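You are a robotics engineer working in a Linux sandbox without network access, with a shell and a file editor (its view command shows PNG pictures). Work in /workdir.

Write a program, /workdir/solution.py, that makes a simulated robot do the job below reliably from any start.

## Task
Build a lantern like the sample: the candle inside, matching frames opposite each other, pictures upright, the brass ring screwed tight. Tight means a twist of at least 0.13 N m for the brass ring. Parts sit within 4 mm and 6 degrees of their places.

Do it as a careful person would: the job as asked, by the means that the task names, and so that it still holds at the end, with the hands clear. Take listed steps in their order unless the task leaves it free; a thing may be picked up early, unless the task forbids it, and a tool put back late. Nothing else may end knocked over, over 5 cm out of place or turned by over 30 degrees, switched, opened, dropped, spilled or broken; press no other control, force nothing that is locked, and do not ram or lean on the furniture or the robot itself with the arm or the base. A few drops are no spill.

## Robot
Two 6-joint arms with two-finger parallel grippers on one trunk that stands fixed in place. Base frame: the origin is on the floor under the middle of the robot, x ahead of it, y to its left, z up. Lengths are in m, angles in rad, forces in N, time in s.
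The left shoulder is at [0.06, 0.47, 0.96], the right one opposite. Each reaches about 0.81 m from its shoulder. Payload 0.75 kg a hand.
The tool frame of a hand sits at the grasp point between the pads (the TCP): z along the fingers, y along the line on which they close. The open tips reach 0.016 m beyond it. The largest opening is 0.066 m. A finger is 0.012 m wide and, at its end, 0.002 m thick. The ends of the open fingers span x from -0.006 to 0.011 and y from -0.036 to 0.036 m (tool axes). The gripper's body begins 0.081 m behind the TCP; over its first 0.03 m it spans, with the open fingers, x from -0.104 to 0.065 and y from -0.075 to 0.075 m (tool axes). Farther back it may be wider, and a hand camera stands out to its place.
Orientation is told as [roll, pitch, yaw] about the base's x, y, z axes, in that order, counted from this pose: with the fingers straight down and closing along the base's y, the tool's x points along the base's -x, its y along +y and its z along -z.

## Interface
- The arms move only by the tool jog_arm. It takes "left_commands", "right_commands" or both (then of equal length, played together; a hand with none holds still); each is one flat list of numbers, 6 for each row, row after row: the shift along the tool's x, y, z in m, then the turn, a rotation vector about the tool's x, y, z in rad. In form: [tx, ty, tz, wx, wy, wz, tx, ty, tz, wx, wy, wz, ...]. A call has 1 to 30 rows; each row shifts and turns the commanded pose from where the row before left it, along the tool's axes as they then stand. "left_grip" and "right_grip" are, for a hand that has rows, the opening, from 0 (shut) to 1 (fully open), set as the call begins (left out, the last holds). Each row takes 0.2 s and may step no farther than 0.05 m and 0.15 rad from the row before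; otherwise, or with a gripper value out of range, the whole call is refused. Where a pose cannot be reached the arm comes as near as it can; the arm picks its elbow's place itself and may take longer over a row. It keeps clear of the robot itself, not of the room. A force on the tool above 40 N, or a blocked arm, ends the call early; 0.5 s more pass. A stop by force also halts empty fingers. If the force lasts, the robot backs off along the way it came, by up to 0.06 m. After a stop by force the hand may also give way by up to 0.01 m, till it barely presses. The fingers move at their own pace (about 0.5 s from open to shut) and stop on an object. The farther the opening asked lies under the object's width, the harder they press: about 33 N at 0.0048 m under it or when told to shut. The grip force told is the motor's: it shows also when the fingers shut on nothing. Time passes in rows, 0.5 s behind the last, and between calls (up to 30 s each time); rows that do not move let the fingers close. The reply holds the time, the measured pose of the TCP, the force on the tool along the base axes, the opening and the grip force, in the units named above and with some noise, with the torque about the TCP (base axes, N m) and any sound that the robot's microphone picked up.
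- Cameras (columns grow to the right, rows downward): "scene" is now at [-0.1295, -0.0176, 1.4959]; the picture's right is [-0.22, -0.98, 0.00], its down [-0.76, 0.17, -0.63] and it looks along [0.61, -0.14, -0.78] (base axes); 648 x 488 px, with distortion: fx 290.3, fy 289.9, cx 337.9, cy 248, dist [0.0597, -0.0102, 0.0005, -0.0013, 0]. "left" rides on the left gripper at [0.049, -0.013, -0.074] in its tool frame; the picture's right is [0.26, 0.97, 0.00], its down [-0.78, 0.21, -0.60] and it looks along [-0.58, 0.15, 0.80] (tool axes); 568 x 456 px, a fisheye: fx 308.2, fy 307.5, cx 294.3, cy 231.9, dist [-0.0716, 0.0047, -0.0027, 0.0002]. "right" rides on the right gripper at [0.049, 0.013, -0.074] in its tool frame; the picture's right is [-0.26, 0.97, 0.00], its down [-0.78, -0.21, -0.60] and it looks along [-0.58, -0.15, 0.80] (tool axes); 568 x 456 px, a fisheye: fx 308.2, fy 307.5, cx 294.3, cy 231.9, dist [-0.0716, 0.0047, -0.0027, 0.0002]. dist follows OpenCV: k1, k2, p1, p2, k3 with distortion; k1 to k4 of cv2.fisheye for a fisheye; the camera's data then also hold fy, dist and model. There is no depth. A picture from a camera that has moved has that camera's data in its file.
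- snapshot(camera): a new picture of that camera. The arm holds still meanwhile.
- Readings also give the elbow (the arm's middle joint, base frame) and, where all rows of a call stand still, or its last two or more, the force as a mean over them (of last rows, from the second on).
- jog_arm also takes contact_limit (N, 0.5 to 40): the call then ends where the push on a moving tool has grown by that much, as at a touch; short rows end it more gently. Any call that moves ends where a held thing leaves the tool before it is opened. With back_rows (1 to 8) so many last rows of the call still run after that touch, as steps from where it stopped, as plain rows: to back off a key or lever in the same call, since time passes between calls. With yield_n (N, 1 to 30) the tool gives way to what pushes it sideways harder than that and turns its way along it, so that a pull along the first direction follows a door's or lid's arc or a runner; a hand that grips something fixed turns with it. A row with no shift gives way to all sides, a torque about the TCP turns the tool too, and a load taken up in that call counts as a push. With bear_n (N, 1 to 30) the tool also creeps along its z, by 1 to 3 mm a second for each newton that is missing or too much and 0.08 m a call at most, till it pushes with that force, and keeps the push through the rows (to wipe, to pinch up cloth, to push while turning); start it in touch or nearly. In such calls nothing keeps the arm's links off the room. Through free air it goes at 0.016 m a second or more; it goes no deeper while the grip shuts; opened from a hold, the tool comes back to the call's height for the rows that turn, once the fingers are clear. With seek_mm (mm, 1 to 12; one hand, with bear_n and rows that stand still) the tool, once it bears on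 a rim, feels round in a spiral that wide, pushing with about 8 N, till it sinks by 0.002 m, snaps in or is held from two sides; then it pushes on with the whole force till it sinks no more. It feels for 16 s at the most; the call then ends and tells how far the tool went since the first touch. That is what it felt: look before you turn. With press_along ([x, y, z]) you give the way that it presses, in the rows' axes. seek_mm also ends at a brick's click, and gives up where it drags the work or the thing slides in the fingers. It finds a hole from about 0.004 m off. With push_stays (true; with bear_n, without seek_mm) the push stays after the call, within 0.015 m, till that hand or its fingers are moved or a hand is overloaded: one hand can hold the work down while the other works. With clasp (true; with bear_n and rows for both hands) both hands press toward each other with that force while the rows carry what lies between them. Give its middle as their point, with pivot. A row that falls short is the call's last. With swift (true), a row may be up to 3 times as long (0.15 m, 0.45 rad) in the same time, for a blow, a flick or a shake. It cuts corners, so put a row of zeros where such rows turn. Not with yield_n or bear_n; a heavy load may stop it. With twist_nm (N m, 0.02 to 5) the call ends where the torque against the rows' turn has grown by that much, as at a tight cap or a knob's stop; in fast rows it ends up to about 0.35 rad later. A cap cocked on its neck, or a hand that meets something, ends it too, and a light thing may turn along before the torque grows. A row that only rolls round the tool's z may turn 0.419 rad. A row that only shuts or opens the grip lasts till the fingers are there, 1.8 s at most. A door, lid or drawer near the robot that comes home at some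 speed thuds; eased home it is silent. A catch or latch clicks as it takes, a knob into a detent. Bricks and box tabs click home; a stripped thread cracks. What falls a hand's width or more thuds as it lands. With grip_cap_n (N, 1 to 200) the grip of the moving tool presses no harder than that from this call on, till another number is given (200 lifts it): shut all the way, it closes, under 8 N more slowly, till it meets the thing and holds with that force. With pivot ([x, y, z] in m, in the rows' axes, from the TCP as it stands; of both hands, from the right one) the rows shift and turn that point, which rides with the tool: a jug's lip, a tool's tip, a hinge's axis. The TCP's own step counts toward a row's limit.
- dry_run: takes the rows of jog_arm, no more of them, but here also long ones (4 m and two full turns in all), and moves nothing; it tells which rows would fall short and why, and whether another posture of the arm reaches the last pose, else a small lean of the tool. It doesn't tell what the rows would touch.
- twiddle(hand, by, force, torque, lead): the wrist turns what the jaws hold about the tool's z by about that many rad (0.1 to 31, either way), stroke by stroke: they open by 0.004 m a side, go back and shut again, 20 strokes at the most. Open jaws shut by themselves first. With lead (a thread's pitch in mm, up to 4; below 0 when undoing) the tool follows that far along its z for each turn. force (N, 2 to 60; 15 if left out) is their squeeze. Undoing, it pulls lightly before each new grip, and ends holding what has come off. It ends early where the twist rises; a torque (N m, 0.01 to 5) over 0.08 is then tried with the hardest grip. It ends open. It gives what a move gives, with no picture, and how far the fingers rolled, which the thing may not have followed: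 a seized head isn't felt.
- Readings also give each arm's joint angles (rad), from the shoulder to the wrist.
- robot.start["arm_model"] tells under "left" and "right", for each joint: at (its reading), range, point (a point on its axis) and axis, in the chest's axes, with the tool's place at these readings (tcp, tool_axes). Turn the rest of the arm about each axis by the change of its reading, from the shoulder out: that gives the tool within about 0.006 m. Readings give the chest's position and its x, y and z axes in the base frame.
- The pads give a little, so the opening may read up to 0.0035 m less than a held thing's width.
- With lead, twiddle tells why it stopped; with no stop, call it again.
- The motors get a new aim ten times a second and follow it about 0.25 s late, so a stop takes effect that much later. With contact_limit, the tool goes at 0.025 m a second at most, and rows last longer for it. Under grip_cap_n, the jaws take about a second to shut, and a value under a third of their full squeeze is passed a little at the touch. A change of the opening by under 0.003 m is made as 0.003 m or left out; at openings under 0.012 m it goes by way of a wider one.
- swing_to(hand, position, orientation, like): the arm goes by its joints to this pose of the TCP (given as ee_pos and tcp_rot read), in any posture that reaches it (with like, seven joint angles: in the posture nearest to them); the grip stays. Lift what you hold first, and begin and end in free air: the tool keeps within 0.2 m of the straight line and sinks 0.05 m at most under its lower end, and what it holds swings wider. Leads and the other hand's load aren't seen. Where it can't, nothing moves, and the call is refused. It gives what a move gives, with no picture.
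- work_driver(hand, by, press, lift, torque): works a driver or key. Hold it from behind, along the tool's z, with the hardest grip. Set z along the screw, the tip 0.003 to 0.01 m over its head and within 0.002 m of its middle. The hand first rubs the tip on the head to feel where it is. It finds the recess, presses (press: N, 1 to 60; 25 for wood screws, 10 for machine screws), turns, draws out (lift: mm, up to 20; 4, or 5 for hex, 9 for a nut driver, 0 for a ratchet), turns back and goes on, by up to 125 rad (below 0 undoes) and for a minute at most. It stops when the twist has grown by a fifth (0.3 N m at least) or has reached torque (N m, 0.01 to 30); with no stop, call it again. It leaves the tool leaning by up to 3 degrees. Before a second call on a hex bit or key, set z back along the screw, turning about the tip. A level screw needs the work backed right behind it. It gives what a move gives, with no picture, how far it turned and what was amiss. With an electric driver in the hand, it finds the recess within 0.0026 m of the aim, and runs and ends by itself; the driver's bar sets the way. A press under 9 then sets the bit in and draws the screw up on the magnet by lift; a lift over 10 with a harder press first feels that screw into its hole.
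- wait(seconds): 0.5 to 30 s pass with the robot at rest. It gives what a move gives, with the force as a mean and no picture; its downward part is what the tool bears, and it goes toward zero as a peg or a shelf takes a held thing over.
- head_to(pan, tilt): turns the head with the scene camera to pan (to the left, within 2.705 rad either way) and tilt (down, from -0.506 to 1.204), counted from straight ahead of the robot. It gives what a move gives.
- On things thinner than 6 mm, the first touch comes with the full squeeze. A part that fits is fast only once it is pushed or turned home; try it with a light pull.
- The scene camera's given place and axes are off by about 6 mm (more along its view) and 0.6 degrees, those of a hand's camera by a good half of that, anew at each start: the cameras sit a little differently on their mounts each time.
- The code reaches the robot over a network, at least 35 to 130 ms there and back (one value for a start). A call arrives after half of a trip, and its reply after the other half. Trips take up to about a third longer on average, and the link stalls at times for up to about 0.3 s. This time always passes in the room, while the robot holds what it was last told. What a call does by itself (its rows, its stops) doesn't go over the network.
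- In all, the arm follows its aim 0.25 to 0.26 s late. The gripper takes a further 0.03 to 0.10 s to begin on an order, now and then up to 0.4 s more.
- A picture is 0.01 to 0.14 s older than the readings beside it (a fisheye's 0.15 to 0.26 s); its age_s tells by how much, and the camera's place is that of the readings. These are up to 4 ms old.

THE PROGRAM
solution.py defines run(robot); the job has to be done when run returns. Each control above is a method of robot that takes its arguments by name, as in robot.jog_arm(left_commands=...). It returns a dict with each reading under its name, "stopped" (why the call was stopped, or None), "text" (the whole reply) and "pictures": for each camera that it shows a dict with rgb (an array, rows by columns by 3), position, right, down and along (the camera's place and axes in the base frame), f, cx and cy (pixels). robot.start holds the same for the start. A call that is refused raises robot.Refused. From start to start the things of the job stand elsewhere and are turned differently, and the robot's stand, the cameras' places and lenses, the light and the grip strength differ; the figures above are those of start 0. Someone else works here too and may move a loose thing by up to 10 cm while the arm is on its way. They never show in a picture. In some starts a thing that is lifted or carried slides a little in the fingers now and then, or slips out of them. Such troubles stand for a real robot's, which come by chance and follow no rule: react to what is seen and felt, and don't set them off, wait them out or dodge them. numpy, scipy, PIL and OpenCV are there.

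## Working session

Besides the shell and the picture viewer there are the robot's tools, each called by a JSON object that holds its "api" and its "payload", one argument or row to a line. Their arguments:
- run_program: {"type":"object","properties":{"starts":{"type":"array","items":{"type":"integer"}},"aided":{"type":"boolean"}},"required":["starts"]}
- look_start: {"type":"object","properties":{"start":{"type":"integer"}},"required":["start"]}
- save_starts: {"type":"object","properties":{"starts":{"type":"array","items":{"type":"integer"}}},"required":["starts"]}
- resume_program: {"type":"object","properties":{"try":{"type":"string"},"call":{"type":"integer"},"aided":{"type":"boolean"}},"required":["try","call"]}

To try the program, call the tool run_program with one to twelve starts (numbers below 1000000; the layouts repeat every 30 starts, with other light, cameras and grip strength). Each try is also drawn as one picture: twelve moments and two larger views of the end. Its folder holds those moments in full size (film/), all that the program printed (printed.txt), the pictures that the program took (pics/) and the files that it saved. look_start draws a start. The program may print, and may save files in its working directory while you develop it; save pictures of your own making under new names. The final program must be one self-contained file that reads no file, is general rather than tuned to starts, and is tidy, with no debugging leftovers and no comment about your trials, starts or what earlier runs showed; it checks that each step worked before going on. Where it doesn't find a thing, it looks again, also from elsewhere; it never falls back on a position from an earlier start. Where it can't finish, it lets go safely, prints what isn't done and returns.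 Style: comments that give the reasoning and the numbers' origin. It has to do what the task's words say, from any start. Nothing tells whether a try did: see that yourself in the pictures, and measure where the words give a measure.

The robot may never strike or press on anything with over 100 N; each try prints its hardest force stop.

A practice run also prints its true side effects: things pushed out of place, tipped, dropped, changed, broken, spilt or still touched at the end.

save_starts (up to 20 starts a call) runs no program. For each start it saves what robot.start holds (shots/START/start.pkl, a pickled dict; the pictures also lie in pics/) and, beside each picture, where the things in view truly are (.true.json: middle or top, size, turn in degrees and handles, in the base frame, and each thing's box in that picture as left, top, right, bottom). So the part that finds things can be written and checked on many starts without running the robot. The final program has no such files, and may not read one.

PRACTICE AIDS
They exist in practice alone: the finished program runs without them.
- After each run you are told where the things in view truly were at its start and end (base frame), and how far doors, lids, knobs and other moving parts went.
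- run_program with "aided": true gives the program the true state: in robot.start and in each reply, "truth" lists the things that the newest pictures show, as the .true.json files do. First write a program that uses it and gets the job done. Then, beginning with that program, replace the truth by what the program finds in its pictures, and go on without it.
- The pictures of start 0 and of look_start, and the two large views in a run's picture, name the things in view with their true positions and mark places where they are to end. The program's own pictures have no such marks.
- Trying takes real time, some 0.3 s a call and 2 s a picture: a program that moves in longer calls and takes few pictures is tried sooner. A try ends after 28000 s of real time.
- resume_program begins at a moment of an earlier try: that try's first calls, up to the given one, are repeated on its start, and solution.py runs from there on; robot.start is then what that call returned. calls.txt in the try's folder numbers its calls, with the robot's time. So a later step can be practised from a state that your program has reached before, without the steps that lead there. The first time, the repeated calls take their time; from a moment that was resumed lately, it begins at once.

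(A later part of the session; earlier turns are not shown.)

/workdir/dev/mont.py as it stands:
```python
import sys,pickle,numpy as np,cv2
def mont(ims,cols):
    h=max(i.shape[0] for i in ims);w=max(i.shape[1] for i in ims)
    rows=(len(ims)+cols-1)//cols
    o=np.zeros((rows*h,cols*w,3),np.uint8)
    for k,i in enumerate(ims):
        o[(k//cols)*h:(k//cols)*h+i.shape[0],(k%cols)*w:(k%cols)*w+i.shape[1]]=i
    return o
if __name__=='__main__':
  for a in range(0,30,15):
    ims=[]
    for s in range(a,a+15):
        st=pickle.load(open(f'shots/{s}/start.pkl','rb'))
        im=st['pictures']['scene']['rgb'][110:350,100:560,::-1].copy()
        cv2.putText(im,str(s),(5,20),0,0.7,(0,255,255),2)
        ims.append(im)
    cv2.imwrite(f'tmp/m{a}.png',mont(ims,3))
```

```bash
cd /workdir && ls runs | tail -40 && ls dev tmp | head -120 && cat dev/off.py && cat dev/dbg.py
```

```text
024_start105
024_start113
024_start115
024_start116
025_start115
025_start116
025_start119
025_start120
025_start121
025_start122
025_start123
025_start124
025_start125
025_start126
025_start137
025_start141
026_start127
026_start128
026_start129
026_start130
026_start131
026_start132
026_start133
026_start134
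026_start135
026_start136
026_start138
026_start139
027_start200
027_start202
027_start203
027_start204
027_start206
027_start207
027_start208
027_start212
027_start214
027_start217
027_start218
027_start222
dev:
bench.py
bench_make.py
dbg.py
dry.py
dryall.sh
e1.py
e10.py
e11.py
e12.py
e13.py
e2.py
e3.py
e4.py
e5.py
e6.py
e7.py
e8.py
e9.py
ed.py
fake.py
final.sh
fit0.py
fr.py
kin0.py
m.py
mk.sh
mont.py
n.sh
off.py
restore.py
setup.py
st.py
summ.py
tune.py
vis0.py
xk.py
xlib.py

tmp:
R.npy
a.png
a1.png
b.png
b3.py
bench_017_start31.pkl
bench_017_start33.pkl
bench_017_start34.pkl
bench_017_start35.pkl
bench_018_start31.pkl
bench_018_start35.pkl
bench_018_start38.pkl
bench_018_start40.pkl
d1.txt
d2.txt
dall.txt
dry0
dry10
dry11
dry13
dry15
dry2
dry20
dry21
dry22
dry24
dry25
dry27
dry3
dry4
dry5
dry6
dry8
e.py
f1.py
f2.py
f3.py
l.txt
log.pkl
m0.png
m15.png
notes.txt
o4.pkl
p.py
p1.py
p2.py
p3.py
p4.py
p5.py
r1.py
r2.py
s1.py
s2.py
ss.txt
t.py
t1.py
t2.py
t3.py
v.py
v1.py
v2.py
v3.py
v4.py
v5.py
v6.py
v7.py
v8.py
v9.py
w.py
w2.py
x.pkl
# offline helpers: loads the production code
import glob, pickle, sys, time, json
sys.path.insert(0,'/workdir/dev')
for f in sorted(glob.glob('/workdir/src/[a-z]_*.py')): exec(compile(open(f).read(), f, 'exec'))
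from mont import mont
np.set_printoptions(precision=2, suppress=True, linewidth=170)
class Fake:
    def __init__(s, st): s.start=st
def load(run):
    st,L=pickle.load(open(f'/workdir/runs/{run}/log.pkl','rb')); return Link(Fake(st)),L
def draw(view, bodies, others=(), scale=2, crop=None, gamma=1):
    im=(255*((view.rgb-6).clip(0,255)/255)**gamma).astype(np.uint8)[...,::-1].copy()
    e=cv2.morphologyEx(view.free,cv2.MORPH_GRADIENT,np.ones((2,2)))>0; im[e]=(255,0,255)
    im=cv2.resize(im,None,fx=scale,fy=scale,interpolation=cv2.INTER_CUBIC); U=[]
    for b in bodies:
        P,u,n,c,_=view.outline(b.shape,b.T,[o for o in (*bodies,*others) if o is not b]); U.append(u)
        for p in u: cv2.circle(im,tuple(int(v) for v in ((p+.5)*scale-.5)*16),int(max(10,5*scale)),(255,255,0),-1,cv2.LINE_AA,4)
    if crop:
        U=np.vstack(U); c=((U.min(0)+U.max(0))/2*scale).astype(int); h=crop//2
        im=cv2.copyMakeBorder(im,crop,crop,crop,crop,0); c=c.clip(0,int(568*scale))+crop; im=im[c[1]-h:c[1]+h,c[0]-h:c[0]+h]
    return im
def truth_of(s):
    th={}
    for c in ['scene','left','right']:
        for t in json.load(open(f'/workdir/shots/{s%30}/pics/000_{c}.true.json'))['things']: th[(t['name'],tuple(t.get('centre',())))]=t
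    return list(th.values())
def one(s,name): return [t for t in truth_of(s) if t['name']==name][0]
def mkview(arm,p,dbt=None,width=.066):
    q=arm.ik(camera_pose(p)@inv(arm.told_mount)); T=arm.fk(q+arm.offsets)
    v=View(p,T@arm.mount,SURVEYED_CAMERA if dbt is None else dbt); v.blank(finger_shape(width),T); v.q=q; v.tool=T
    return v
def calib008(s,verbose=False):
    link,L=load(f'008_start{s}'); t=one(s,'lantern base'); sv=Survey(link.arms)
    b=Body('base',BASE,standing([*t['centre'][:2],TABLE],t['yaw']*DEG),FIXED); V={}
    for h in ('right','left'):
        pics=[r['pictures'][h] for n,k,r,_ in L if n=='snapshot' and k['camera']==h]; arm=link.arms[h=='right']
        for p in pics[1:8]:
            v=mkview(arm,p,RAW_CAMERA); T0=v.T; cov=find([v],b,.04,np.array([-5,0,5])*DEG)
            if not sv.places: sv.new_place(b.T)
            t0=time.time(); sv.add(arm,v.q,inv(b.T)@v.T,cov[6:,6:]); b.T=sv.base()
            if verbose: print(h,f'{time.time()-t0:.2f}s',(b.T[:2,3]-t['centre'][:2])*1e3,np.sqrt(np.diag(cov))[6:]*1e3)
        V[h]=[mkview(arm,p) for p in pics]
    return link,L,sv,V
def views_of(run):
    """every picture of a run as a View, with the calibration of the run's end"""
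    link,L=load(run); V=[]
    for i,(n,k,r,st) in enumerate(L):
        if n=='snapshot' and k['camera']!='scene':
            h=k['camera']; arm=link.arms[h=='right']; e=L[-1][3][h]; arm.offsets,arm.mount=e['off'],e['mount']
            T=arm.fk(st[h]['q']+arm.offsets); v=View(r['pictures'][h],T@arm.mount,SURVEYED_CAMERA); v.blank(finger_shape(st[h]['width']),T); v.tool=T; v.hand=h; v.call=i+1; v.q=st[h]['q']; v.T0=v.T.copy(); v.st=st; V.append(v)
    return link,L,V
def TT(t,z): return standing([*t['centre'][:2],z],t['yaw']*DEG)
def shapes(): return {'base':BASE,'post':POST,'white frame':FRAMES['white'],'green frame':FRAMES['green'],'candle':CANDLE,'roof':ROOF,'ring':RING,'board':BOARD,'sample':SAMPLE}
def state(L,call):
    """the bodies as believed at a snapshot call (1-based)"""
    return [Body(n,shapes()[n],T.copy()) for n,T,h in L[call-1][3]['things']]
def next_state(L,call):
    for i in range(call,len(L)):
        if L[i][0]=='snapshot' and 'things' in L[i][3]: return state(L,i+1)
def tru(L,call,name): return [t for t in L[call-1][2].get('truth',[]) if name in t['name']]
def crop_at(view,p,half=60,scale=4,im=None):
    u=view.project(carry(inv(view.T),p)[None])[0]
    if im is None: im=cv2.resize((view.rgb-6).clip(0,255).astype(np.uint8)[...,::-1],None,fx=scale,fy=scale,interpolation=cv2.INTER_CUBIC)
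    h=half*scale; im=cv2.copyMakeBorder(im,2*h,2*h,2*h,2*h,0); c=(u*scale).astype(int)+2*h
    return im[c[1]-h:c[1]+h,c[0]-h:c[0]+h]
def pair(link,L,V,call):
    """own and side views of a sight whose side snapshot is this call, as the program had them"""
    out=[]
    for c,dbt in ((call-2,FIXED),(call,OTHER_CAMERA)):
        n,k,r,st=L[c-1]; h=k['camera']; e=st[h]; o=st['left' if h=='right' else 'right']
        v=View(r['pictures'][h],e['tool']@e['mount'],dbt); f=Body('fingers',finger_shape(e['width']+2*MM),e['tool'])
        oa=link.arms[h!='right']; oa.load=None; v.near=oa.bodies(o['tool'],o['width']+2*MM)
        if any(h in t[2] for t in st['things']): v.near.append(f)
        else: v.blank(f.shape,f.T)
        v.st=e; out.append(v)
    return out
def scene_at(L,call):
    """bodies, held part and its seat (with riders) at a sight"""
    B=state(L,call); th=L[call-1][3]['things']; k=[i for i,t in enumerate(th) if t[2]]
    part=B[k[0]] if k else None; get=lambda n:[b for b in B if b.name==n][0]
    if part and part.name=='ring': return B,part,get('roof')
    base=get('base'); base.riders=[b for b in B if b not in (base,part) and b.name not in ('ring','roof') and norm((inv(base.T)@b.T)[:2,3])<.08]
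    if part and part.name=='roof': ring=get('ring'); ring.T=standing(carry(part.T,CAP_TOP*Z),heading(ring.T[:,0])); part.riders=[ring]
    return B,part,base

# ---- development logging (not part of the final program)
import pickle, time
np.set_printoptions(precision=2, suppress=True, linewidth=170)
LOG = []
CELL = []
_init = Cell.__init__
def _init2(self, robot): _init(self, robot); CELL.append(self)
Cell.__init__ = _init2
_notes = open('notes.txt', 'w')
def NOTE(*a):
    print(f'[{len(LOG)}]', *a, file=_notes, flush=True)
_call = Link.call
def _logged(self, name, **k):
    r = _call(self, name, **k)
    st = {a.hand: dict(q=a.q.copy(), aim=a.aim.copy(), goal=a.goal.copy(), tool=a.tool(), hold=a.hold.copy(), off=a.offsets.copy(), mount=a.mount.copy(), width=a.width, trim=a.trim.copy(), way=a.way.copy()) for a in self.arms}
    if name == 'snapshot' and CELL: st['things'] = [(t.name, t.T.copy(), [a.hand for a in self.arms if a.load is t]) for t in CELL[0].things]
    LOG.append((name, k, r, st))
    if r.get('stopped') or 'out of reach' in r['text'] or 'sound' in r['text'] or 'heard' in r['text']:
        NOTE('  !!', name, [l for l in r['text'].split('\n') if not l.startswith(('left_', 'right_', 'chest', 'head', 'time'))])
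    return r
Link.call = _logged
def save_log(robot):
    pickle.dump((robot.start, LOG), open('log.pkl', 'wb'))
_travel = Cell.travel
def _travel_logged(self, arm, goal):
    try: _travel(self, arm, goal)
    except Trouble:
        obs = self.obstacles(arm)
        def worst(T):
            g, a, b = min((b.gap(o), b.name, o.name) for b in arm.bodies(T) for o in obs); return f'{g*1e3:.0f}:{a}-{b}'
        NOTE('no way', arm.hand, arm.goal[:3, 3], arm.ik(arm.goal), worst(arm.goal), '->', goal[:3, 3], arm.ik(goal), worst(goal))
        for z in max(arm.goal[2, 3], goal[2, 3]) + np.array([0, .06, .12]):
            way = [arm.raised(T, z - T[2, 3]) for T in (arm.goal, goal)]
            P = arm.path(arm.goal, way + [goal])
            NOTE('   ', P and [worst(T) for T in P][::2])
        raise
Cell.travel = _travel_logged
_read = Arm.read
def _read2(self, reply):
    _read(self, reply); self.squeeze = reply[self.hand + '_finger_force']; self.force = np.array(reply[self.hand + '_ft_force'])
Arm.read = _read2
```

```bash
cd /workdir && cat tmp/v9.py; echo ------; cat tmp/v8.py; echo -----; cat tmp/f2.py; echo ----; sed -n '/=====.*frame/,$p' runs/026_start133/notes.txt | cut -c1-170 | head -120
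```

```text
exec(open('/workdir/dev/off.py').read())
run,c=sys.argv[1],int(sys.argv[2]); link,L=load(run)
n,k,r,st=L[c-1]; h=k['camera']; e=st[h]; v=View(r['pictures'][h],e['tool']@e['mount'],FIXED); v.blank(finger_shape(e['width']+2*MM),e['tool']); v.near=[PLATFORM]
B=state(L,c); board=[b for b in B if b.name=='board'][0]
R=[b for b in B if b is not board and b.name.split()[-1] in('post','frame') and abs(carry(inv(board.T),b.T[:3,3])[0])<.07]
board.riders=R; w=board.whole(LOOSE); rest=[b for b in B if b not in R and b is not board]
find([v],w,.012,None,rest); print(len(R),w.support)
cv2.imwrite('/workdir/tmp/a.png',draw(v,[w],rest,scale=2))
------
exec(open('/workdir/dev/off.py').read())
ims=[]
for spec in sys.argv[1:]:
    run,c=spec.split(':'); link,L=load(run); r=L[int(c)-1]; ims.append(r[2]['pictures'][r[1]['camera']]['rgb'][20:380,44:524,::-1])
while len(ims)%3: ims.append(ims[0]*0)
cv2.imwrite('/workdir/tmp/a.png',np.vstack([np.hstack(ims[i:i+3]) for i in range(0,len(ims),3)]))
-----
exec(open('/workdir/dev/off.py').read())
def NOTE(*a): print(*a)
for run in sys.argv[1:]:
    link,L=load(run); k=0
    for l in open(f'/workdir/runs/{run}/notes.txt'):
        w=l.replace('[',' ').replace(']',' ').split()
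        if len(w)>2 and w[1]=='ring':
            k+=1
            if k>2: break
            c=int(w[0]); old=[float(x) for x in w[2:6]]
            snaps=[i for i in range(c) if L[i][0]=='snapshot'][-3:]
            V=[]
            for i,d in zip(snaps,(FIXED,SURVEYED_CAMERA,SURVEYED_CAMERA)):
                n,kk,r,st=L[i]; e=st['right']; v=View(r['pictures']['right'],e['tool']@e['mount'],d); v.blank(finger_shape(e['width']+2*MM),e['tool']); v.near=[PLATFORM]; V.append(v)
            rest=[b for b in state(L,snaps[0]+1) if b.name!='ring']
            spot=min(V[0].spots('brass',TRAY_FLOOR+.01),key=lambda s:norm(s[:2]*1e3-old[:2]))
            R=ring_rests(spot); out=[]
            for views in (V[:1],V[1:]):
                b=Body('ring',RING,np.eye(4),TUMBLED); t=time.time(); find(views,b,.016,R,rest)
                out+=[round(b.support,2),carry(b.T,.0237*Z)*1e3,round(lean_of(b.T)/DEG),f'{time.time()-t:.1f}s']
            print(run[-3:],c,np.round(old),'|',*out)
----
[651] ===== green frame left tilt 20 -2
[656] match board 0.73 [-0.02 -0.19 -0.73 -0.55  1.43  3.27]
[656] match green frame 0.79 [ 0.3  -0.09  0.03 -1.15 -0.26  0.53]
[659] take miss [-0.31  0.74 -0.16 -2.71 -2.41 -4.83]
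[660] width 0.0109 33.0
[661] lifted [ 0.41  0.33 -0.02] [-0.4 -0.1 -6. ]
[663] watch (20, 285, 63)
[667] sight 0.74 [ 0.31  0.21  0.94  4.54 -4.98  3.79] 0.78 [ 0.08  0.66  0.08  2.11 -3.79 -0.08] [np.float64(0.78), np.float64(0.78)]
[674] sight 0.75 [-0.22 -0.19 -0.29 -1.66  2.88  1.76] 0.83 [ 0.08 -0.37  0.12  3.17 -2.84  3.28] [np.float64(0.83), np.float64(0.83)]
[677] between [  0.42   1.07  29.68   2.31   1.05 209.71]
[683] sight 0.66 [-0.2   0.27 -0.23  1.26 -1.32 -0.96] 0.82 [-0.28 -0.48 -0.85 -1.09  0.16 -0.05] [np.float64(0.82), np.float64(0.82)]
[686] hover 0 [-1.29 -0.68  0.84 -1.86  3.79 -1.49]
[687] try [ 0.61  0.43 -4.34 -1.05 -2.94  3.84]
[688] try [ 0.44  0.65 -8.66 -1.78 -1.86  3.64]
[689] try [  1.54   2.39 -10.82   0.67  -8.84   4.19]
[695] sight 0.75 [ 0.38  0.64  0.65  7.33 -5.38 -9.08] 0.8 [ 0.2   0.27  0.45  1.13 -2.83 -0.77] [np.float64(0.8), np.float64(0.8)]
[695] final green frame 0.75 [ 0.58  0.47  0.05  4.34 -7.61 -8.29]
[695] ===== white frame left tilt 0 0
[700] match board 0.79 [ 0.48  0.89 -0.17  6.98 -2.01 -0.49]
[700] match white frame 0.78 [ 0.03  0.07  0.05 -0.75 -0.35  0.1 ]
[703] take miss [-0.34 -0.43  0.71  0.48  2.24  0.63]
[704] width 0.0109 32.7
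[705] lifted [-0.13  0.58 -0.65] [ 0.3  0.7 -6.2]
[707] watch (-19, 375, 45)
[711] sight 0.77 [ -0.5   -1.56  -0.59 -10.58   1.61  -2.84] 0.83 [-0.11  0.38 -0.08  0.09  0.87 -0.45] [np.float64(0.83), np.float64(0.83)]
[718] sight 0.7 [-0.17  1.74  0.96 15.83  7.2  -6.4 ] 0.8 [ 0.51  0.16  0.09  1.71  3.47 -4.45] [np.float64(0.81), np.float64(0.81)]
[721] between [  -0.66    0.77   28.49    5.05    2.49 -211.62]
[727] sight 0.61 [  3.89   0.51  -1.99   4.1  -28.35   3.38] 0.75 [ 0.2  -1.02 -0.89  2.27  7.   -4.06] [np.float64(0.75), np.float64(0.75)]
[730] hover 0 [-0.6  -0.06  3.55 -2.71  2.07 -3.37]
[731] try [-0.26  1.26 -2.5   5.46  3.29 -0.89]
[732] try [  6.97  -0.04  -4.47  -5.39 -14.9    3.07]
[734] jiggled [  9.28   2.06  -6.    -3.98 -19.88   8.23]
[735] try [  9.12   1.8   -6.01  -5.2  -19.42   6.68]
[737] jiggled [  9.72   2.71  -7.38  -4.8  -21.28   7.4 ]
[744] sight 0.69 [ -5.75   0.     7.22 -11.66 159.59   2.25] 0.7 [-1.02  0.67  0.51 -1.58  5.22  3.95] [np.float64(0.69), np.float64(0.69)]
[744] final white frame 0.69 [ -4.5   -0.73   6.92  -7.51 161.39  -1.37]
[744] TROUBLE the white frame does not sit in its place
[753] match base 0.74 [-0.11 -0.63  0.57  0.11 -2.11  4.56]
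[753] final white frame 0.7 [ -4.78   0.64   5.9    3.79 167.18   1.25]
[753] ===== white frame left tilt 0 0
[758] match base 0.79 [ 0.06  0.26 -1.55 -2.84  7.93 -2.39]
[758] match white frame 0.76 [-0.77 -0.2  -0.02 -2.71 -1.98 -0.6 ]
[761] take miss [-0.61 -1.38 -2.52 -0.78 -1.43  0.34]
[762] width 0.0109 33.1
[763] lifted [ 0.13  0.01 -1.86] [ 0.1  1.6 -3.9]
[765] watch (-19, 375, 45)
[769] sight 0.75 [ 0.07 -1.53  1.87 -8.67 -3.37 -4.84] 0.79 [ 0.62  0.91  1.71 -0.4  -1.62  5.83] [np.float64(0.78), np.float64(0.78)]
[776] sight 0.73 [ 0.16  1.49 -0.81 12.28  0.96  5.26] 0.81 [-0.06 -0.27  0.09 -0.32 -1.83 -0.68] [np.float64(0.81), np.float64(0.81)]
[779] between [   0.97   -0.96   32.83   -4.61   -3.82 -202.67]
[785] sight 0.7 [-0.07 -0.81  0.08 -7.52 -2.22  2.08] 0.77 [-0.33 -0.44 -0.83  4.66  0.06  0.68] [np.float64(0.77), np.float64(0.77)]
[788] hover 0 [-0.22 -0.11  2.87  0.73 -0.54 -8.46]
[789] try [ 0.01 -1.19 -0.03 -5.78 -0.24 -0.61]
[791] jiggled [ 0.37 -1.48 -0.49 -6.5  -3.13  5.16]
[796] sight 0.7 [-0.08 -0.45  0.66 -1.98 -0.51 -2.23] 0.78 [ 0.37 -0.03 -0.34 -7.13  0.41 -0.61] [np.float64(0.78), np.float64(0.78)]
[799] hover 1 [-0.71  1.6   1.4   3.77  0.67  1.31]
[800] try [-0.53 -0.22 -3.29 -2.68 -2.16 -3.75]
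[801] try [-0.54 -0.31 -7.88 -3.61 -2.97 -3.78]
[802] try [ -0.03  -0.9  -11.49  -4.37  -3.38  -3.58]
[808] sight 0.73 [-0.31 -0.06  0.63  6.88  9.65 -4.29] 0.7 [-0.11  0.02  0.32 -2.24  5.39 -3.52] [np.float64(0.72), np.float64(0.72)]
[808] final white frame 0.73 [-0.44 -0.01  0.07  1.98  4.66 -0.79]
[808] ===== white frame left tilt 20 -2
[813] match board 0.85 [-0.66 -0.31 -0.29 -7.67  5.52  6.07]
[813] match white frame 0.8 [ 0.08 -0.19  0.07 -1.73  0.42 -1.5 ]
[816] take miss [-0.59  0.24  1.12 -3.71  0.49  0.22]
[817] width 0.0109 33.1
[818] lifted [-0.67  0.06 -0.81] [-0.4  0.3 -4.9]
[820] watch (-20, 315, 54)
[824] sight 0.75 [-0.27 -0.15  1.11  0.56 -7.58  3.15] 0.68 [-0.25  0.13  0.13  0.03 -3.45  6.75] [np.float64(0.71), np.float64(0.71)]
[831] sight 0.75 [ 0.83 -0.12  0.09 -1.51 -5.68 -2.85] 0.67 [  1.36   0.28   0.18   3.16 -12.13   3.73] [np.float64(0.68), np.float64(0.68)]
[834] between [  -0.53    0.15   29.7     1.85   -2.75 -212.79]
[840] sight 0.68 [ 0.06  0.35 -2.36  2.07  0.89  3.89] 0.65 [-1.62 -0.29  0.63 -3.91 -0.3  -5.79] [np.float64(0.64), np.float64(0.64)]
[843] hover 0 [ 0.43 -0.01  3.92 -3.16  0.7   0.98]
[844] try [ 0.1  -0.59 -1.9  -2.82  2.45  4.48]
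[845] try [ 0.96 -0.52 -7.81 -1.1  -0.78  2.63]
[846] try [  0.83  -0.35 -13.43  -0.2   -0.8    2.83]
[852] sight 0.78 [-0.55  0.49  1.63 11.15  1.31 -0.16] 0.71 [-0.58 -0.23 -0.1  -2.69  1.69 -0.02] [np.float64(0.69), np.float64(0.69)]
[852] final white frame 0.78 [-0.    0.75  1.79  9.93 -0.69 -0.13]
[852] ===== green frame left tilt 0 0
[857] match board 0.81 [ 0.21 -0.17  0.34  2.01 -3.44 -6.45]
[857] match green frame 0.8 [ 0.04  0.02  0.    0.23 -0.45 -0.02]
[860] take miss [-1.03 -0.36 -1.18 -1.36 -0.67 -0.8 ]
[861] width 0.0109 33.2
[862] lifted [0.1  0.39 0.15] [-0.1  1.  -4.4]
[864] watch (20, 285, 63)
[868] sight 0.78 [-0.19 -0.47  0.32 -3.24 -0.4   4.91] 0.67 [ 1.33  0.47 -0.19  1.86 -6.66 -3.37] [np.float64(0.66), np.float64(0.66)]
[875] sight 0.77 [-0.37  0.13 -0.62  0.38  3.45  0.45] 0.64 [-0.5   0.07 -0.34  3.22  0.81  1.73] [np.float64(0.64), np.float64(0.64)]
[878] between [ -0.49  -1.03  27.65  -1.82   0.97 208.06]
[884] sight 0.77 [-0.2  -0.17 -0.21  0.7  -0.4  -2.6 ] 0.62 [-0.42 -0.89 -0.11 -6.02 14.84 -1.36] [np.float64(0.62), np.float64(0.6)]
[887] hover 0 [ 1.81  0.74  4.76  1.21 -7.11  2.02]
[888] try [-0.34  0.66 -0.99  2.19  2.97 -2.98]
[889] try [-0.35  0.59 -6.9   1.59  3.71 -3.05]
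[890] try [  0.05   0.56 -12.28   3.06   1.36  -3.43]
[896] sight 0.74 [-0.68  0.05 -2.58 23.19  4.37 -2.41] 0.63 [-0.05  0.73  0.45  0.76  0.62  3.09] [np.float64(0.63), np.float64(0.63)]
[896] final green frame 0.74 [-0.18  0.27 -2.32  8.98 -2.44 -5.42]
[903] match base 0.73 [ 0.34 -0.44 -0.08  0.64  0.92 -4.6 ]
[903] final post 0.64 [-0.13  0.    0.01 -2.04 -0.85 -3.53]
[903] final post 0.81 [ 0.13  0.12  0.74 -2.16 -0.34  1.82]
[903] final post 0.62 [ 0.07 -0.08 -0.32 -1.32 -0.36  0.07]
[903] final post 0.71 [-0.19 -0.28  0.01 -0.36 -3.13 -0.14]
[903] final green frame 0.77 [ 0.23  1.24 -0.4  12.44 -0.65 -2.41]
[903] final white frame 0.8 [-0.18  1.05 -0.51  9.77 -1.78  0.37]
[903] final white frame 0.87 [-0.05  0.63  0.14  6.61  1.3   6.13]
[903] final green frame 0.69 [-0.41  0.66 -0.09  4.38 -2.61 -0.89]
[903] ===== roof right tilt 0 0
[907] match roof 0.8 [ 0.38  0.39 -0.63  4.33  4.06 -5.98]
[910] take miss [ 0.32 -0.63 -0.35 -2.29 -6.17 -1.57]
[911] width 0.0357 32.5
[912] lifted [-1.39 -1.06 -3.76] [-0.1 -0.7 -8.6]
[915] watch False
[919] sight 0.82 [ 0.42  0.07  0.14 -1.79  0.37 -1.29] 0.65 [ 0.24  0.24 -0.33 -0.05 -0.17  3.46] [np.float64(0.65)]
[925] sight 0.81 [ 0.11  0.03  0.07 -0.33 -0.28 -0.73] 0.65 [ 0.38 -0.24 -0.75 -4.4  -3.02  0.86] [np.float64(0.65)]
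[928] hover 0 [0.31 0.55 2.56 2.46 0.48 1.18]
[929] try [ 0.79  0.22 -2.35  0.97 -3.06  0.95]
[930] try [ 0.61 -0.16 -6.45 -1.79 -2.48 -0.19]
[931] try [ 0.59  0.17 -7.14 -1.93 -1.59  0.66]
[937] sight 0.85 [-0.12  0.16  0.94  3.99 -2.18  2.22] 0.61 [-0.47  0.12  1.34 -4.06 -2.82  1.02] [np.float64(0.61)]
[937] final roof 0.85 [-0.18 -0.29 -0.4   3.8  -1.83  1.19]
```

```bash
cd /workdir && cat > tmp/k1.py <<'EOF'
import glob,re,collections,numpy as np
S=collections.defaultdict(list)
for f in sorted(glob.glob('runs/02[0-6]_start*/notes.txt')):
    if '/023' in f or '/024' in f: continue
    name=None; h=None; mx=0; last=None
    for l in open(f):
        w=l.replace('[',' ').replace(']',' ').split()
        if len(w)<2: continue
        if w[1]=='=====': name=w[3] if w[3]=='frame' else w[2]; h=None
        elif w[1]=='hover' and name!='ring' and len(w)==9: h=np.array(w[3:],float); mx=0; my=0; mh=0
        elif w[1] in('try','jiggled') and h is not None and len(w)==8:
            p=np.array(w[2:],float); mx=max(mx,abs(p[0]-h[0])); my=max(my,abs(p[1]-h[1])); mh=max(mh,np.hypot(*(p-h)[:2])); last=p
        elif w[1]=='final' and h is not None:
            v=np.array(w[-6:],float); S[name].append((f[5:17],w[0],mx,my,mh,last[2],v[2],v[4],v[0])); h=None
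for k,v in S.items():
    a=np.array([x[2:5] for x in v]); print(k,len(v),'x p50/90/99/max',np.percentile(a[:,0],[50,90,99,100]).round(1),'y',np.percentile(a[:,1],[50,90,99,100]).round(1), 'n>4',(a[:,0]>4).sum(),(a[:,2]>4).sum())
    for x in v:
        if x[2]>3.5 or abs(x[7])>50: print('    ',x[0],x[1],np.round(x[2:],1))
EOF
python3 tmp/k1.py
```

```text
candle 56 x p50/90/99/max [1.1 3.  4.9 5.1] y [0.8 1.6 1.9 2. ] n>4 2 2
     021_start100 145 [  4.8   0.6   4.9 -11.7  -0.   19.3  -0.2]
     021_start108 118 [  5.1   1.1   5.1 -11.2  -1.3  -2.4  -5.4]
     022_start112 118 [  0.4   0.2   0.4 -12.3   1.2  52.1  -3.8]
     026_start138 120 [  0.9   1.3   1.5 -11.9   1.   56.3  -4.6]
post 216 x p50/90/99/max [1.1 2.6 3.6 6.3] y [0.9 1.9 2.6 3.3] n>4 2 3
     021_start103 481 [  6.3   0.6   6.4 -11.7  -0.   -2.8   0.1]
     022_start114 503 [  4.2   2.3   4.8 -12.9  -0.7   2.9  -0.3]
     025_start120 484 [  3.7   0.6   3.7 -10.1  -0.3  -0.6   0.3]
frame 203 x p50/90/99/max [ 1.   3.   6.6 10.3] y [1.3 3.  4.8 7.4] n>4 11 19
     020_start45/ 765 [  4.1   3.8   5.6 -11.4  -0.2   5.1   0.2]
     020_start67/ 727 [  4.2   4.    5.8 -11.    0.2  -2.1   0.7]
     021_start104 594 [   6.1    7.4    9.5  -14.     1.  -173.4   11.5]
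     021_start105 894 [  6.1   4.8   7.  -10.3   1.5  10.8   1.1]
     021_start106 779 [ 6.6  0.8  6.7 -6.9  6.   5.4  0.8]
     022_start117 623 [  4.    1.7   4.1 -11.3   0.3   2.2   0.2]
     022_start118 712 [  5.9   3.2   6.7  -8.2   2.2 175.3  -5.6]
     026_start127 670 [ 5.9  4.3  6.  -9.5  0.1 -2.6 -0.3]
     026_start128 749 [  4.5   2.3   4.6 -11.1  -2.1  11.9   1.7]
     026_start129 616 [  5.    2.4   5.3 -12.3   0.2  -4.9   0.6]
     026_start131 670 [  3.6   3.3   3.8 -11.6  -9.6  -1.1   0.8]
     026_start133 744 [ 10.3   2.8  10.7  -7.4   6.9 161.4  -4.5]
     026_start135 655 [   7.8    4.8    8.   -15.6    6.  -160.7    3.5]
roof 46 x p50/90/99/max [1.3 2.6 3.3 3.6] y [0.8 1.6 2.2 2.2] n>4 0 0
     020_start57/ 748 [ 3.6  0.4  3.6 -7.3 -0.4  4.2  2.4]
```

```bash
cd /workdir && cat src/f_cell.py && ls runs/027_start200 runs/027_start212 && cat runs/027_start200/printed.txt runs/027_start212/printed.txt && sed -n 160,200p runs/027_start200/calls.txt | cut -c1-200
```

```text
# ---------------------------------------------------- getting about, looking
TRAVEL_GAP = 0.025      # a travelling tool strays by up to 15 mm
BACK = shift(z=-0.05)   # from a grip to where the fingers are clear of it
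# The robot's own stand, with the mast of the head.
PLATFORM = Body('platform', Shape().solid(box(0.3, 1.2, 0.7, 0.835, 0.025))
                .solid(box(0.14, 0.1, 0.835, 1.5, -0.19)), np.eye(4))


class Cell:
    """The two arms and what is known of the things on the table."""

    def __init__(self, robot):
        self.link = Link(robot)
        self.left, self.right = self.link.arms
        self.survey = Survey(self.link.arms)
        self.things = []
        self.zones = [PLATFORM]     # room to keep out of

    def other(self, arm):
        return self.right if arm is self.left else self.left

    def rest(self, *but):
        """All things but some and their riders."""
        but = [body for thing in but if thing for body in (thing, *thing.riders)]
        return [thing for thing in self.things if thing not in but]

    def obstacles(self, arm):
        other = self.other(arm)
        return (self.rest(arm.load, other.load) + other.bodies(other.goal)
                + self.zones)

    @staticmethod
    def room(arm, T, obstacles, width=None):
        """The least gap between an arm, at a pose, and its surroundings."""
        bodies = arm.bodies(T, width)
        return min([body.gap(thing) for body in bodies for thing in obstacles]
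                   + [(carry(body.T, body.shape.dots)[:, 2] - TABLE).min()
                      for body in bodies])

    def route(self, arm, start, goal):
        """The simplest way from start to goal that keeps its distance:
        straight, over the top, or round one side. Near an end that is itself
        close to something, it may only draw away."""
        obstacles = self.obstacles(arm)
        ends = [(T[:3, 3], self.room(arm, T, obstacles)) for T in (start, goal)]
        across = np.cross(Z, level(heading(goal[:3, 3] - start[:3, 3])))
        ways = [[goal]]
        for aside in (0, 0.06, -0.06, 0.12, -0.12):
            for z in max(start[2, 3], goal[2, 3]) + np.arange(0, 0.25, 0.03):
                a, b = (arm.raised(T, z - T[2, 3]) for T in (start, goal))
                bend = [arm.raised(shift(*aside * across) @ T, 0) for T in (a, b)]
                ways.append([a, *(bend if aside else []), b, goal])
        for gap, some in ((TRAVEL_GAP, ways[:10]), (0.6 * TRAVEL_GAP, ways)):
            for way in some:
                poses = arm.path(start, way)
                if poses and all(
                        self.room(arm, T, obstacles) > min([gap] + [
                            room - 2 * MM + 0.1 * norm(T[:3, 3] - place)
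                            for place, room in ends]) for T in poses):
                    return way
        return None

    def travel(self, arm, goal):
        """Go by a free way; a hand that is hemmed in first rises straight."""
        for _ in range(7):
            way = self.route(arm, arm.goal, goal)
            if way:
                arm.trim[:] = 0
                return arm.move(*way)
            NOTE('hemmed in')
            arm.move(arm.raised(arm.goal, 0.03), step=0.012)
        raise Trouble(f'the {arm.hand} arm finds no free way')

    @staticmethod
    def home(arm):
        """Where an arm waits, above and beside the work."""
        side = np.sign(arm.shoulder[1])
        return pointing((0.3, 0.34 * side, 1.08), -0.5 * side, 0)

    def face(self, arm, target, distance, azimuth, slant, roll=0, keep_off=(),
             shown=None):
        """Bring a camera to look at a point from about that distance, towards
        that azimuth and slanted that much from the plumb. The point then shows
        over the gap between the fingers, 16 degrees off their line; the camera
        sits 7 degrees to one side of that gap. Open jaws hide least. The
        robot's stand may hide only a little of a body that is to be shown."""
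        points = carry(shown.T, shown.shape.dots) if shown else target[None]
        obstacles = self.obstacles(arm)
        changes = itertools.product(range(14), range(-8, 15), range(-4, 5))
        for farther, flatter, round_ in sorted(
                changes, key=lambda c: c[0] + abs(c[1]) + 2 * abs(c[2])):
            angle = np.clip(slant + 3 * DEG * flatter, 0, 80 * DEG)
            way = azimuth + 10 * DEG * round_
            T = (pointing((0, 0, 0), way, angle) @ turn(roll * Z)
                 @ turn(16 * DEG * Y) @ turn(-7 * DEG * np.sign(arm.mount[1, 3]) * X))
            sight = level(way) * np.sin(angle) - Z * np.cos(angle)
            eye = target - (distance + 0.015 * farther) * sight
            T[:3, 3] = eye - T[:3, :3] @ arm.mount[:3, 3]
            if (arm.reaches(T, 0.015)
                    and hidden(PLATFORM.shape, eye, points).mean() < 0.3
                    and self.room(arm, T, obstacles) > TRAVEL_GAP
                    and all(body.gap(kept) > 2 * TRAVEL_GAP
                            for body in arm.bodies(T) for kept in keep_off)):
                self.travel(arm, T)
                if not arm.load and arm.width < OPENING - 3 * MM:
                    arm.grip(OPENING)
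                return
        raise Trouble(f'the {arm.hand} arm finds no place to look from')

    def snapshot(self, arm, camera_doubt=SURVEYED_CAMERA):
        """A View from where the hand is. A picture is up to 0.26 s old, so
        the arm rests first."""
        self.link.call('wait', seconds=0.5)
        picture = self.link.call('snapshot', camera=arm.hand)['pictures']
        view = View(picture[arm.hand], arm.tool() @ arm.mount, camera_doubt)
        fingers = Body('fingers', finger_shape(arm.width + 2 * MM), arm.tool())
        other = self.other(arm)
        view.near = other.bodies(other.tool(), other.width + 2 * MM) + [PLATFORM]
        if arm.load:
            view.near.append(fingers)
            arm.load.T = arm.tool() @ arm.hold
        else:
            view.blank(fingers.shape, fingers.T)
        return view

    def easiest(self, arm, thing, poses, grip, width, gap, lift, askew=0):
        """Of a thing's poses, the one that bends the wrist least in a grip (a
        tool pose in the thing's axes). Jaws so wide must keep a gap to all
        else, and be able to lift it so far; past 5 cm they may turn it askew."""
        obstacles = self.rest(thing) + self.zones
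        for pose in sorted(poses, key=lambda T: norm(arm.ik(T @ grip)[[3, 5]])):
            T = pose @ grip
            if (all(arm.reaches(U, 8 * MM)
                    for U in (T, T @ BACK, shift(z=min(lift, 0.05)) @ T))
                    and any(arm.reaches(U @ grip, 8 * MM) for U in
                            spun(shift(z=lift) @ pose, (-askew, askew)))
                    and all(self.room(arm, U, obstacles, width) > gap
                            for U in (T, T @ BACK))):
                return pose
        return None

    def grasp_for(self, arms, thing, grips, starts, ends, width, lift, askew=0):
        """The first grip with which an arm can take a thing in one of the
        poses `starts` and set it down in one of the `ends`. Returns the arm,
        the grip and these two poses. At need the fingers may brush past what
        stands next to it."""
        for gap, grip, arm in itertools.product((4 * MM, -2 * MM), grips, arms):
            start = self.easiest(arm, thing, starts, grip, width, gap, 0.02)
            if start is not None:
                end = self.easiest(arm, thing, ends, grip, width, 4 * MM, lift,
                                   askew)
                if end is not None:
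                    return arm, grip, start, end
        raise Trouble(f'no hand can get at the {thing.name}')
runs/027_start200:
calls.txt
film
film.png
pics
printed.txt
solution.py

runs/027_start212:
calls.txt
film
film.png
pics
printed.txt
solution.py
Trying again: the right arm was stopped on its way.
Trying again: the right arm was stopped on its way.
The lantern is built.
Trying again: the left arm was stopped on its way.
Trying again: the left arm was stopped on its way.
The lantern is built.
160 254.7 s jog_arm
161 255.6 s jog_arm
162 256.8 s jog_arm
163 257.8 s jog_arm
164 258.7 s jog_arm
165 259.7 s jog_arm
166 260.6 s jog_arm
167 261.8 s jog_arm
168 262.9 s jog_arm
169 263.9 s jog_arm
170 266.5 s jog_arm
171 270.2 s jog_arm
172 271.6 s jog_arm
173 272.4 s swing_to
174 276.8 s jog_arm
175 278.8 s jog_arm
176 280.4 s jog_arm
177 281.4 s wait
178 281.5 s snapshot
179 286.0 s jog_arm
180 287.0 s wait
181 287.1 s snapshot
182 290.7 s jog_arm
183 291.7 s wait
184 291.8 s snapshot
185 299.1 s jog_arm
186 300.1 s jog_arm
187 304.1 s jog_arm
188 305.1 s wait
189 305.2 s snapshot
190 306.9 s jog_arm
191 308.4 s jog_arm
192 309.6 s jog_arm
193 310.6 s jog_arm
194 313.0 s jog_arm
195 314.4 s jog_arm
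196 315.2 s swing_to
197 319.2 s jog_arm
198 321.7 s jog_arm
199 323.3 s jog_arm
200 324.4 s wait
```

```bash
cd /workdir && cmp solution.py bak/final_027.py && grep -n swing_to runs/027_start212/calls.txt runs/027_start200/calls.txt && sed -n 636,670p runs/027_start212/calls.txt | tr '\n' ';' && cat > solution.py <<'EOF'
def run(robot):
    print(robot.start.get('stopped'))
    print([l for l in robot.start['text'].split('\n') if not l.startswith(('chest', 'head'))  and 'joint' not in l and 'elbow' not in l])
EOF
```

```text
runs/027_start212/calls.txt:1:1 1.6 s swing_to
runs/027_start212/calls.txt:2:2 2.9 s swing_to
runs/027_start212/calls.txt:647:647 905.1 s swing_to
runs/027_start212/calls.txt:667:667 962.9 s swing_to
runs/027_start200/calls.txt:1:1 1.4 s swing_to
runs/027_start200/calls.txt:2:2 2.8 s swing_to
runs/027_start200/calls.txt:173:173 272.4 s swing_to
runs/027_start200/calls.txt:196:196 315.2 s swing_to
636 888.9 s jog_arm;637 889.7 s jog_arm;638 893.5 s jog_arm;639 894.6 s wait;640 894.6 s snapshot;641 896.4 s jog_arm;642 898.0 s jog_arm;643 899.2 s jog_arm;644 900.2 s jog_arm;645 902.0 s jog_arm;646 904.2 s jog_arm;647 905.1 s swing_to;648 909.3 s jog_arm;649 911.4 s jog_arm;650 913.0 s jog_arm;651 914.0 s wait;652 914.1 s snapshot;653 925.6 s jog_arm;654 926.7 s wait;655 926.8 s snapshot;656 947.6 s jog_arm;657 948.6 s jog_arm;658 951.6 s jog_arm;659 952.7 s wait;660 952.8 s snapshot;661 954.5 s jog_arm;662 956.1 s jog_arm;663 957.4 s jog_arm;664 958.4 s jog_arm;665 960.7 s jog_arm;666 962.1 s jog_arm;667 962.9 s swing_to;668 965.9 s jog_arm;669 968.1 s jog_arm;670 969.3 s jog_arm;
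```

{"api": "resume_program", "payload": {
  "try": "027_start200",
  "call": 170
}}

```text
start 200: the program ran to its end; ended at 266 s after 0 calls; force stops 0; side effects: lantern ring is still touched; picture: runs/028_start200/film.png
truly, at the start (base frame, m): lantern base middle [0.475, -0.059, 0.763], turned -102.0 degrees; square post middle [0.412, 0.099, 0.815], turned -87.0 degrees; tree frame middle [0.407, 0.192, 0.814], turned -87.0 degrees; square post middle [0.464, 0.101, 0.815], turned -87.0 degrees; tree frame middle [0.459, 0.194, 0.814], turned -87.0 degrees; square post middle [0.516, 0.104, 0.815], turned -87.0 degrees; star frame middle [0.511, 0.197, 0.814], turned -87.0 degrees; square post middle [0.568, 0.107, 0.815], turned -87.0 degrees; star frame middle [0.563, 0.199, 0.814], turned -87.0 degrees; cream candle middle [0.525, -0.237, 0.786], turned 119.0 degrees; lantern roof middle [0.489, -0.346, 0.789], turned -94.0 degrees; brass ring middle [0.44, -0.21, 0.764], turned -99.0 degrees; slotted board middle [0.487, 0.161, 0.759], turned -87.0 degrees; lantern parts tray middle [0.492, -0.306, 0.755], turned -94.0 degrees
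truly, at the end (base frame, m): lantern base middle [0.423, -0.029, 0.763], turned -99.0 degrees; square post middle [0.412, 0.099, 0.815], turned -87.0 degrees; tree frame middle [0.407, 0.192, 0.814], turned -87.0 degrees; square post middle [0.464, 0.101, 0.815], turned -87.0 degrees; tree frame middle [0.459, 0.194, 0.814], turned -87.0 degrees; square post middle [0.516, 0.104, 0.815], turned -87.0 degrees; star frame middle [0.511, 0.197, 0.814], turned -87.0 degrees; square post middle [0.568, 0.107, 0.815], turned -87.0 degrees; star frame middle [0.563, 0.199, 0.814], turned -87.0 degrees; cream candle middle [0.422, -0.029, 0.794], turned 117.0 degrees; lantern roof middle [0.489, -0.346, 0.789], turned -94.0 degrees; brass ring middle [0.461, -0.221, 0.867], turned -121.0 degrees; lantern parts tray middle [0.492, -0.306, 0.755], turned -94.0 degrees; masking tape scrap middle [0.626, -0.318, 0.751], turned 131.0 degrees; sample lantern middle [0.528, -0.552, 0.877], turned -94.0 degrees; craft spatula middle [0.826, -0.144, 0.77], turned 26.0 degrees
None
['time_s: 266.5', 'left_ee_pos: [0.2961, 0.3557, 1.0843]', 'left_tcp_rot: [0.058, 0.026, -0.515]', 'left_ft_force: [0.3, -0.1, 0.6]', 'left_ft_torque: [0.01, 0.0, 0.0]', 'left_gripper_width: 0.0659', 'left_finger_force: 0.1', 'right_ee_pos: [0.4594, -0.2184, 0.8754]', 'right_tcp_rot: [-0.007, -0.031, 1.028]', 'right_ft_force: [0.0, -1.0, -5.8]', 'right_ft_torque: [0.09, -0.11, 0.03]', 'right_gripper_width: 0.0049', 'right_finger_force: 32.7']
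```

{"api": "resume_program", "payload": {
  "try": "027_start200",
  "call": 171
}}

```text
start 200: the program ran to its end; ended at 270 s after 0 calls; force stops 0; side effects: none; picture: runs/029_start200/film.png
truly, at the start (base frame, m): lantern base middle [0.475, -0.059, 0.763], turned -102.0 degrees; square post middle [0.412, 0.099, 0.815], turned -87.0 degrees; tree frame middle [0.407, 0.192, 0.814], turned -87.0 degrees; square post middle [0.464, 0.101, 0.815], turned -87.0 degrees; tree frame middle [0.459, 0.194, 0.814], turned -87.0 degrees; square post middle [0.516, 0.104, 0.815], turned -87.0 degrees; star frame middle [0.511, 0.197, 0.814], turned -87.0 degrees; square post middle [0.568, 0.107, 0.815], turned -87.0 degrees; star frame middle [0.563, 0.199, 0.814], turned -87.0 degrees; cream candle middle [0.525, -0.237, 0.786], turned 119.0 degrees; lantern roof middle [0.489, -0.346, 0.789], turned -94.0 degrees; brass ring middle [0.44, -0.21, 0.764], turned -99.0 degrees; slotted board middle [0.487, 0.161, 0.759], turned -87.0 degrees; lantern parts tray middle [0.492, -0.306, 0.755], turned -94.0 degrees
truly, at the end (base frame, m): lantern base middle [0.423, -0.029, 0.763], turned -99.0 degrees; square post middle [0.412, 0.099, 0.815], turned -87.0 degrees; tree frame middle [0.407, 0.192, 0.814], turned -87.0 degrees; square post middle [0.464, 0.101, 0.815], turned -87.0 degrees; tree frame middle [0.459, 0.194, 0.814], turned -87.0 degrees; square post middle [0.516, 0.104, 0.815], turned -87.0 degrees; star frame middle [0.511, 0.197, 0.814], turned -87.0 degrees; square post middle [0.568, 0.107, 0.815], turned -87.0 degrees; star frame middle [0.563, 0.199, 0.814], turned -87.0 degrees; cream candle middle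 [0.422, -0.029, 0.794], turned 117.0 degrees; lantern roof middle [0.489, -0.346, 0.789], turned -94.0 degrees; brass ring middle [0.547, -0.237, 0.764], turned -137.0 degrees; lantern parts tray middle [0.492, -0.306, 0.755], turned -94.0 degrees; masking tape scrap middle [0.626, -0.318, 0.751], turned 131.0 degrees; sample lantern middle [0.528, -0.552, 0.877], turned -94.0 degrees; lower right frame tab middle [0.79, -0.191, 0.764], turned to -0.0 degrees (shut 0.0, open 100.0)
truly, parts that move: lower right frame tab turns from 0 (shut) to 100 (open) degrees: -0 at the start, -0 to -0 on the way, -0 at the end
stopped in row 14 (right hand): the held thing left the tool; the commanded pose is now the measured one
['time_s: 270.2', 'left_ee_pos: [0.2961, 0.3557, 1.0844]', 'left_tcp_rot: [0.058, 0.024, -0.515]', 'left_ft_force: [0.3, -0.1, 0.6]', 'left_ft_torque: [0.01, -0.01, -0.01]', 'left_gripper_width: 0.0659', 'left_finger_force: 0.1', 'right_ee_pos: [0.4808, -0.2952, 0.8819]', 'right_tcp_rot: [-0.024, 0.006, 2.227]', 'right_ft_force: [4.1, 1.1, 0.1]', 'right_ft_torque: [-0.1, 0.18, 0.03]', 'right_gripper_width: 0.0', 'right_finger_force: 25.5', 'stopped in row 14 (right hand): the held thing left the tool; the commanded pose is now the measured one']
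```

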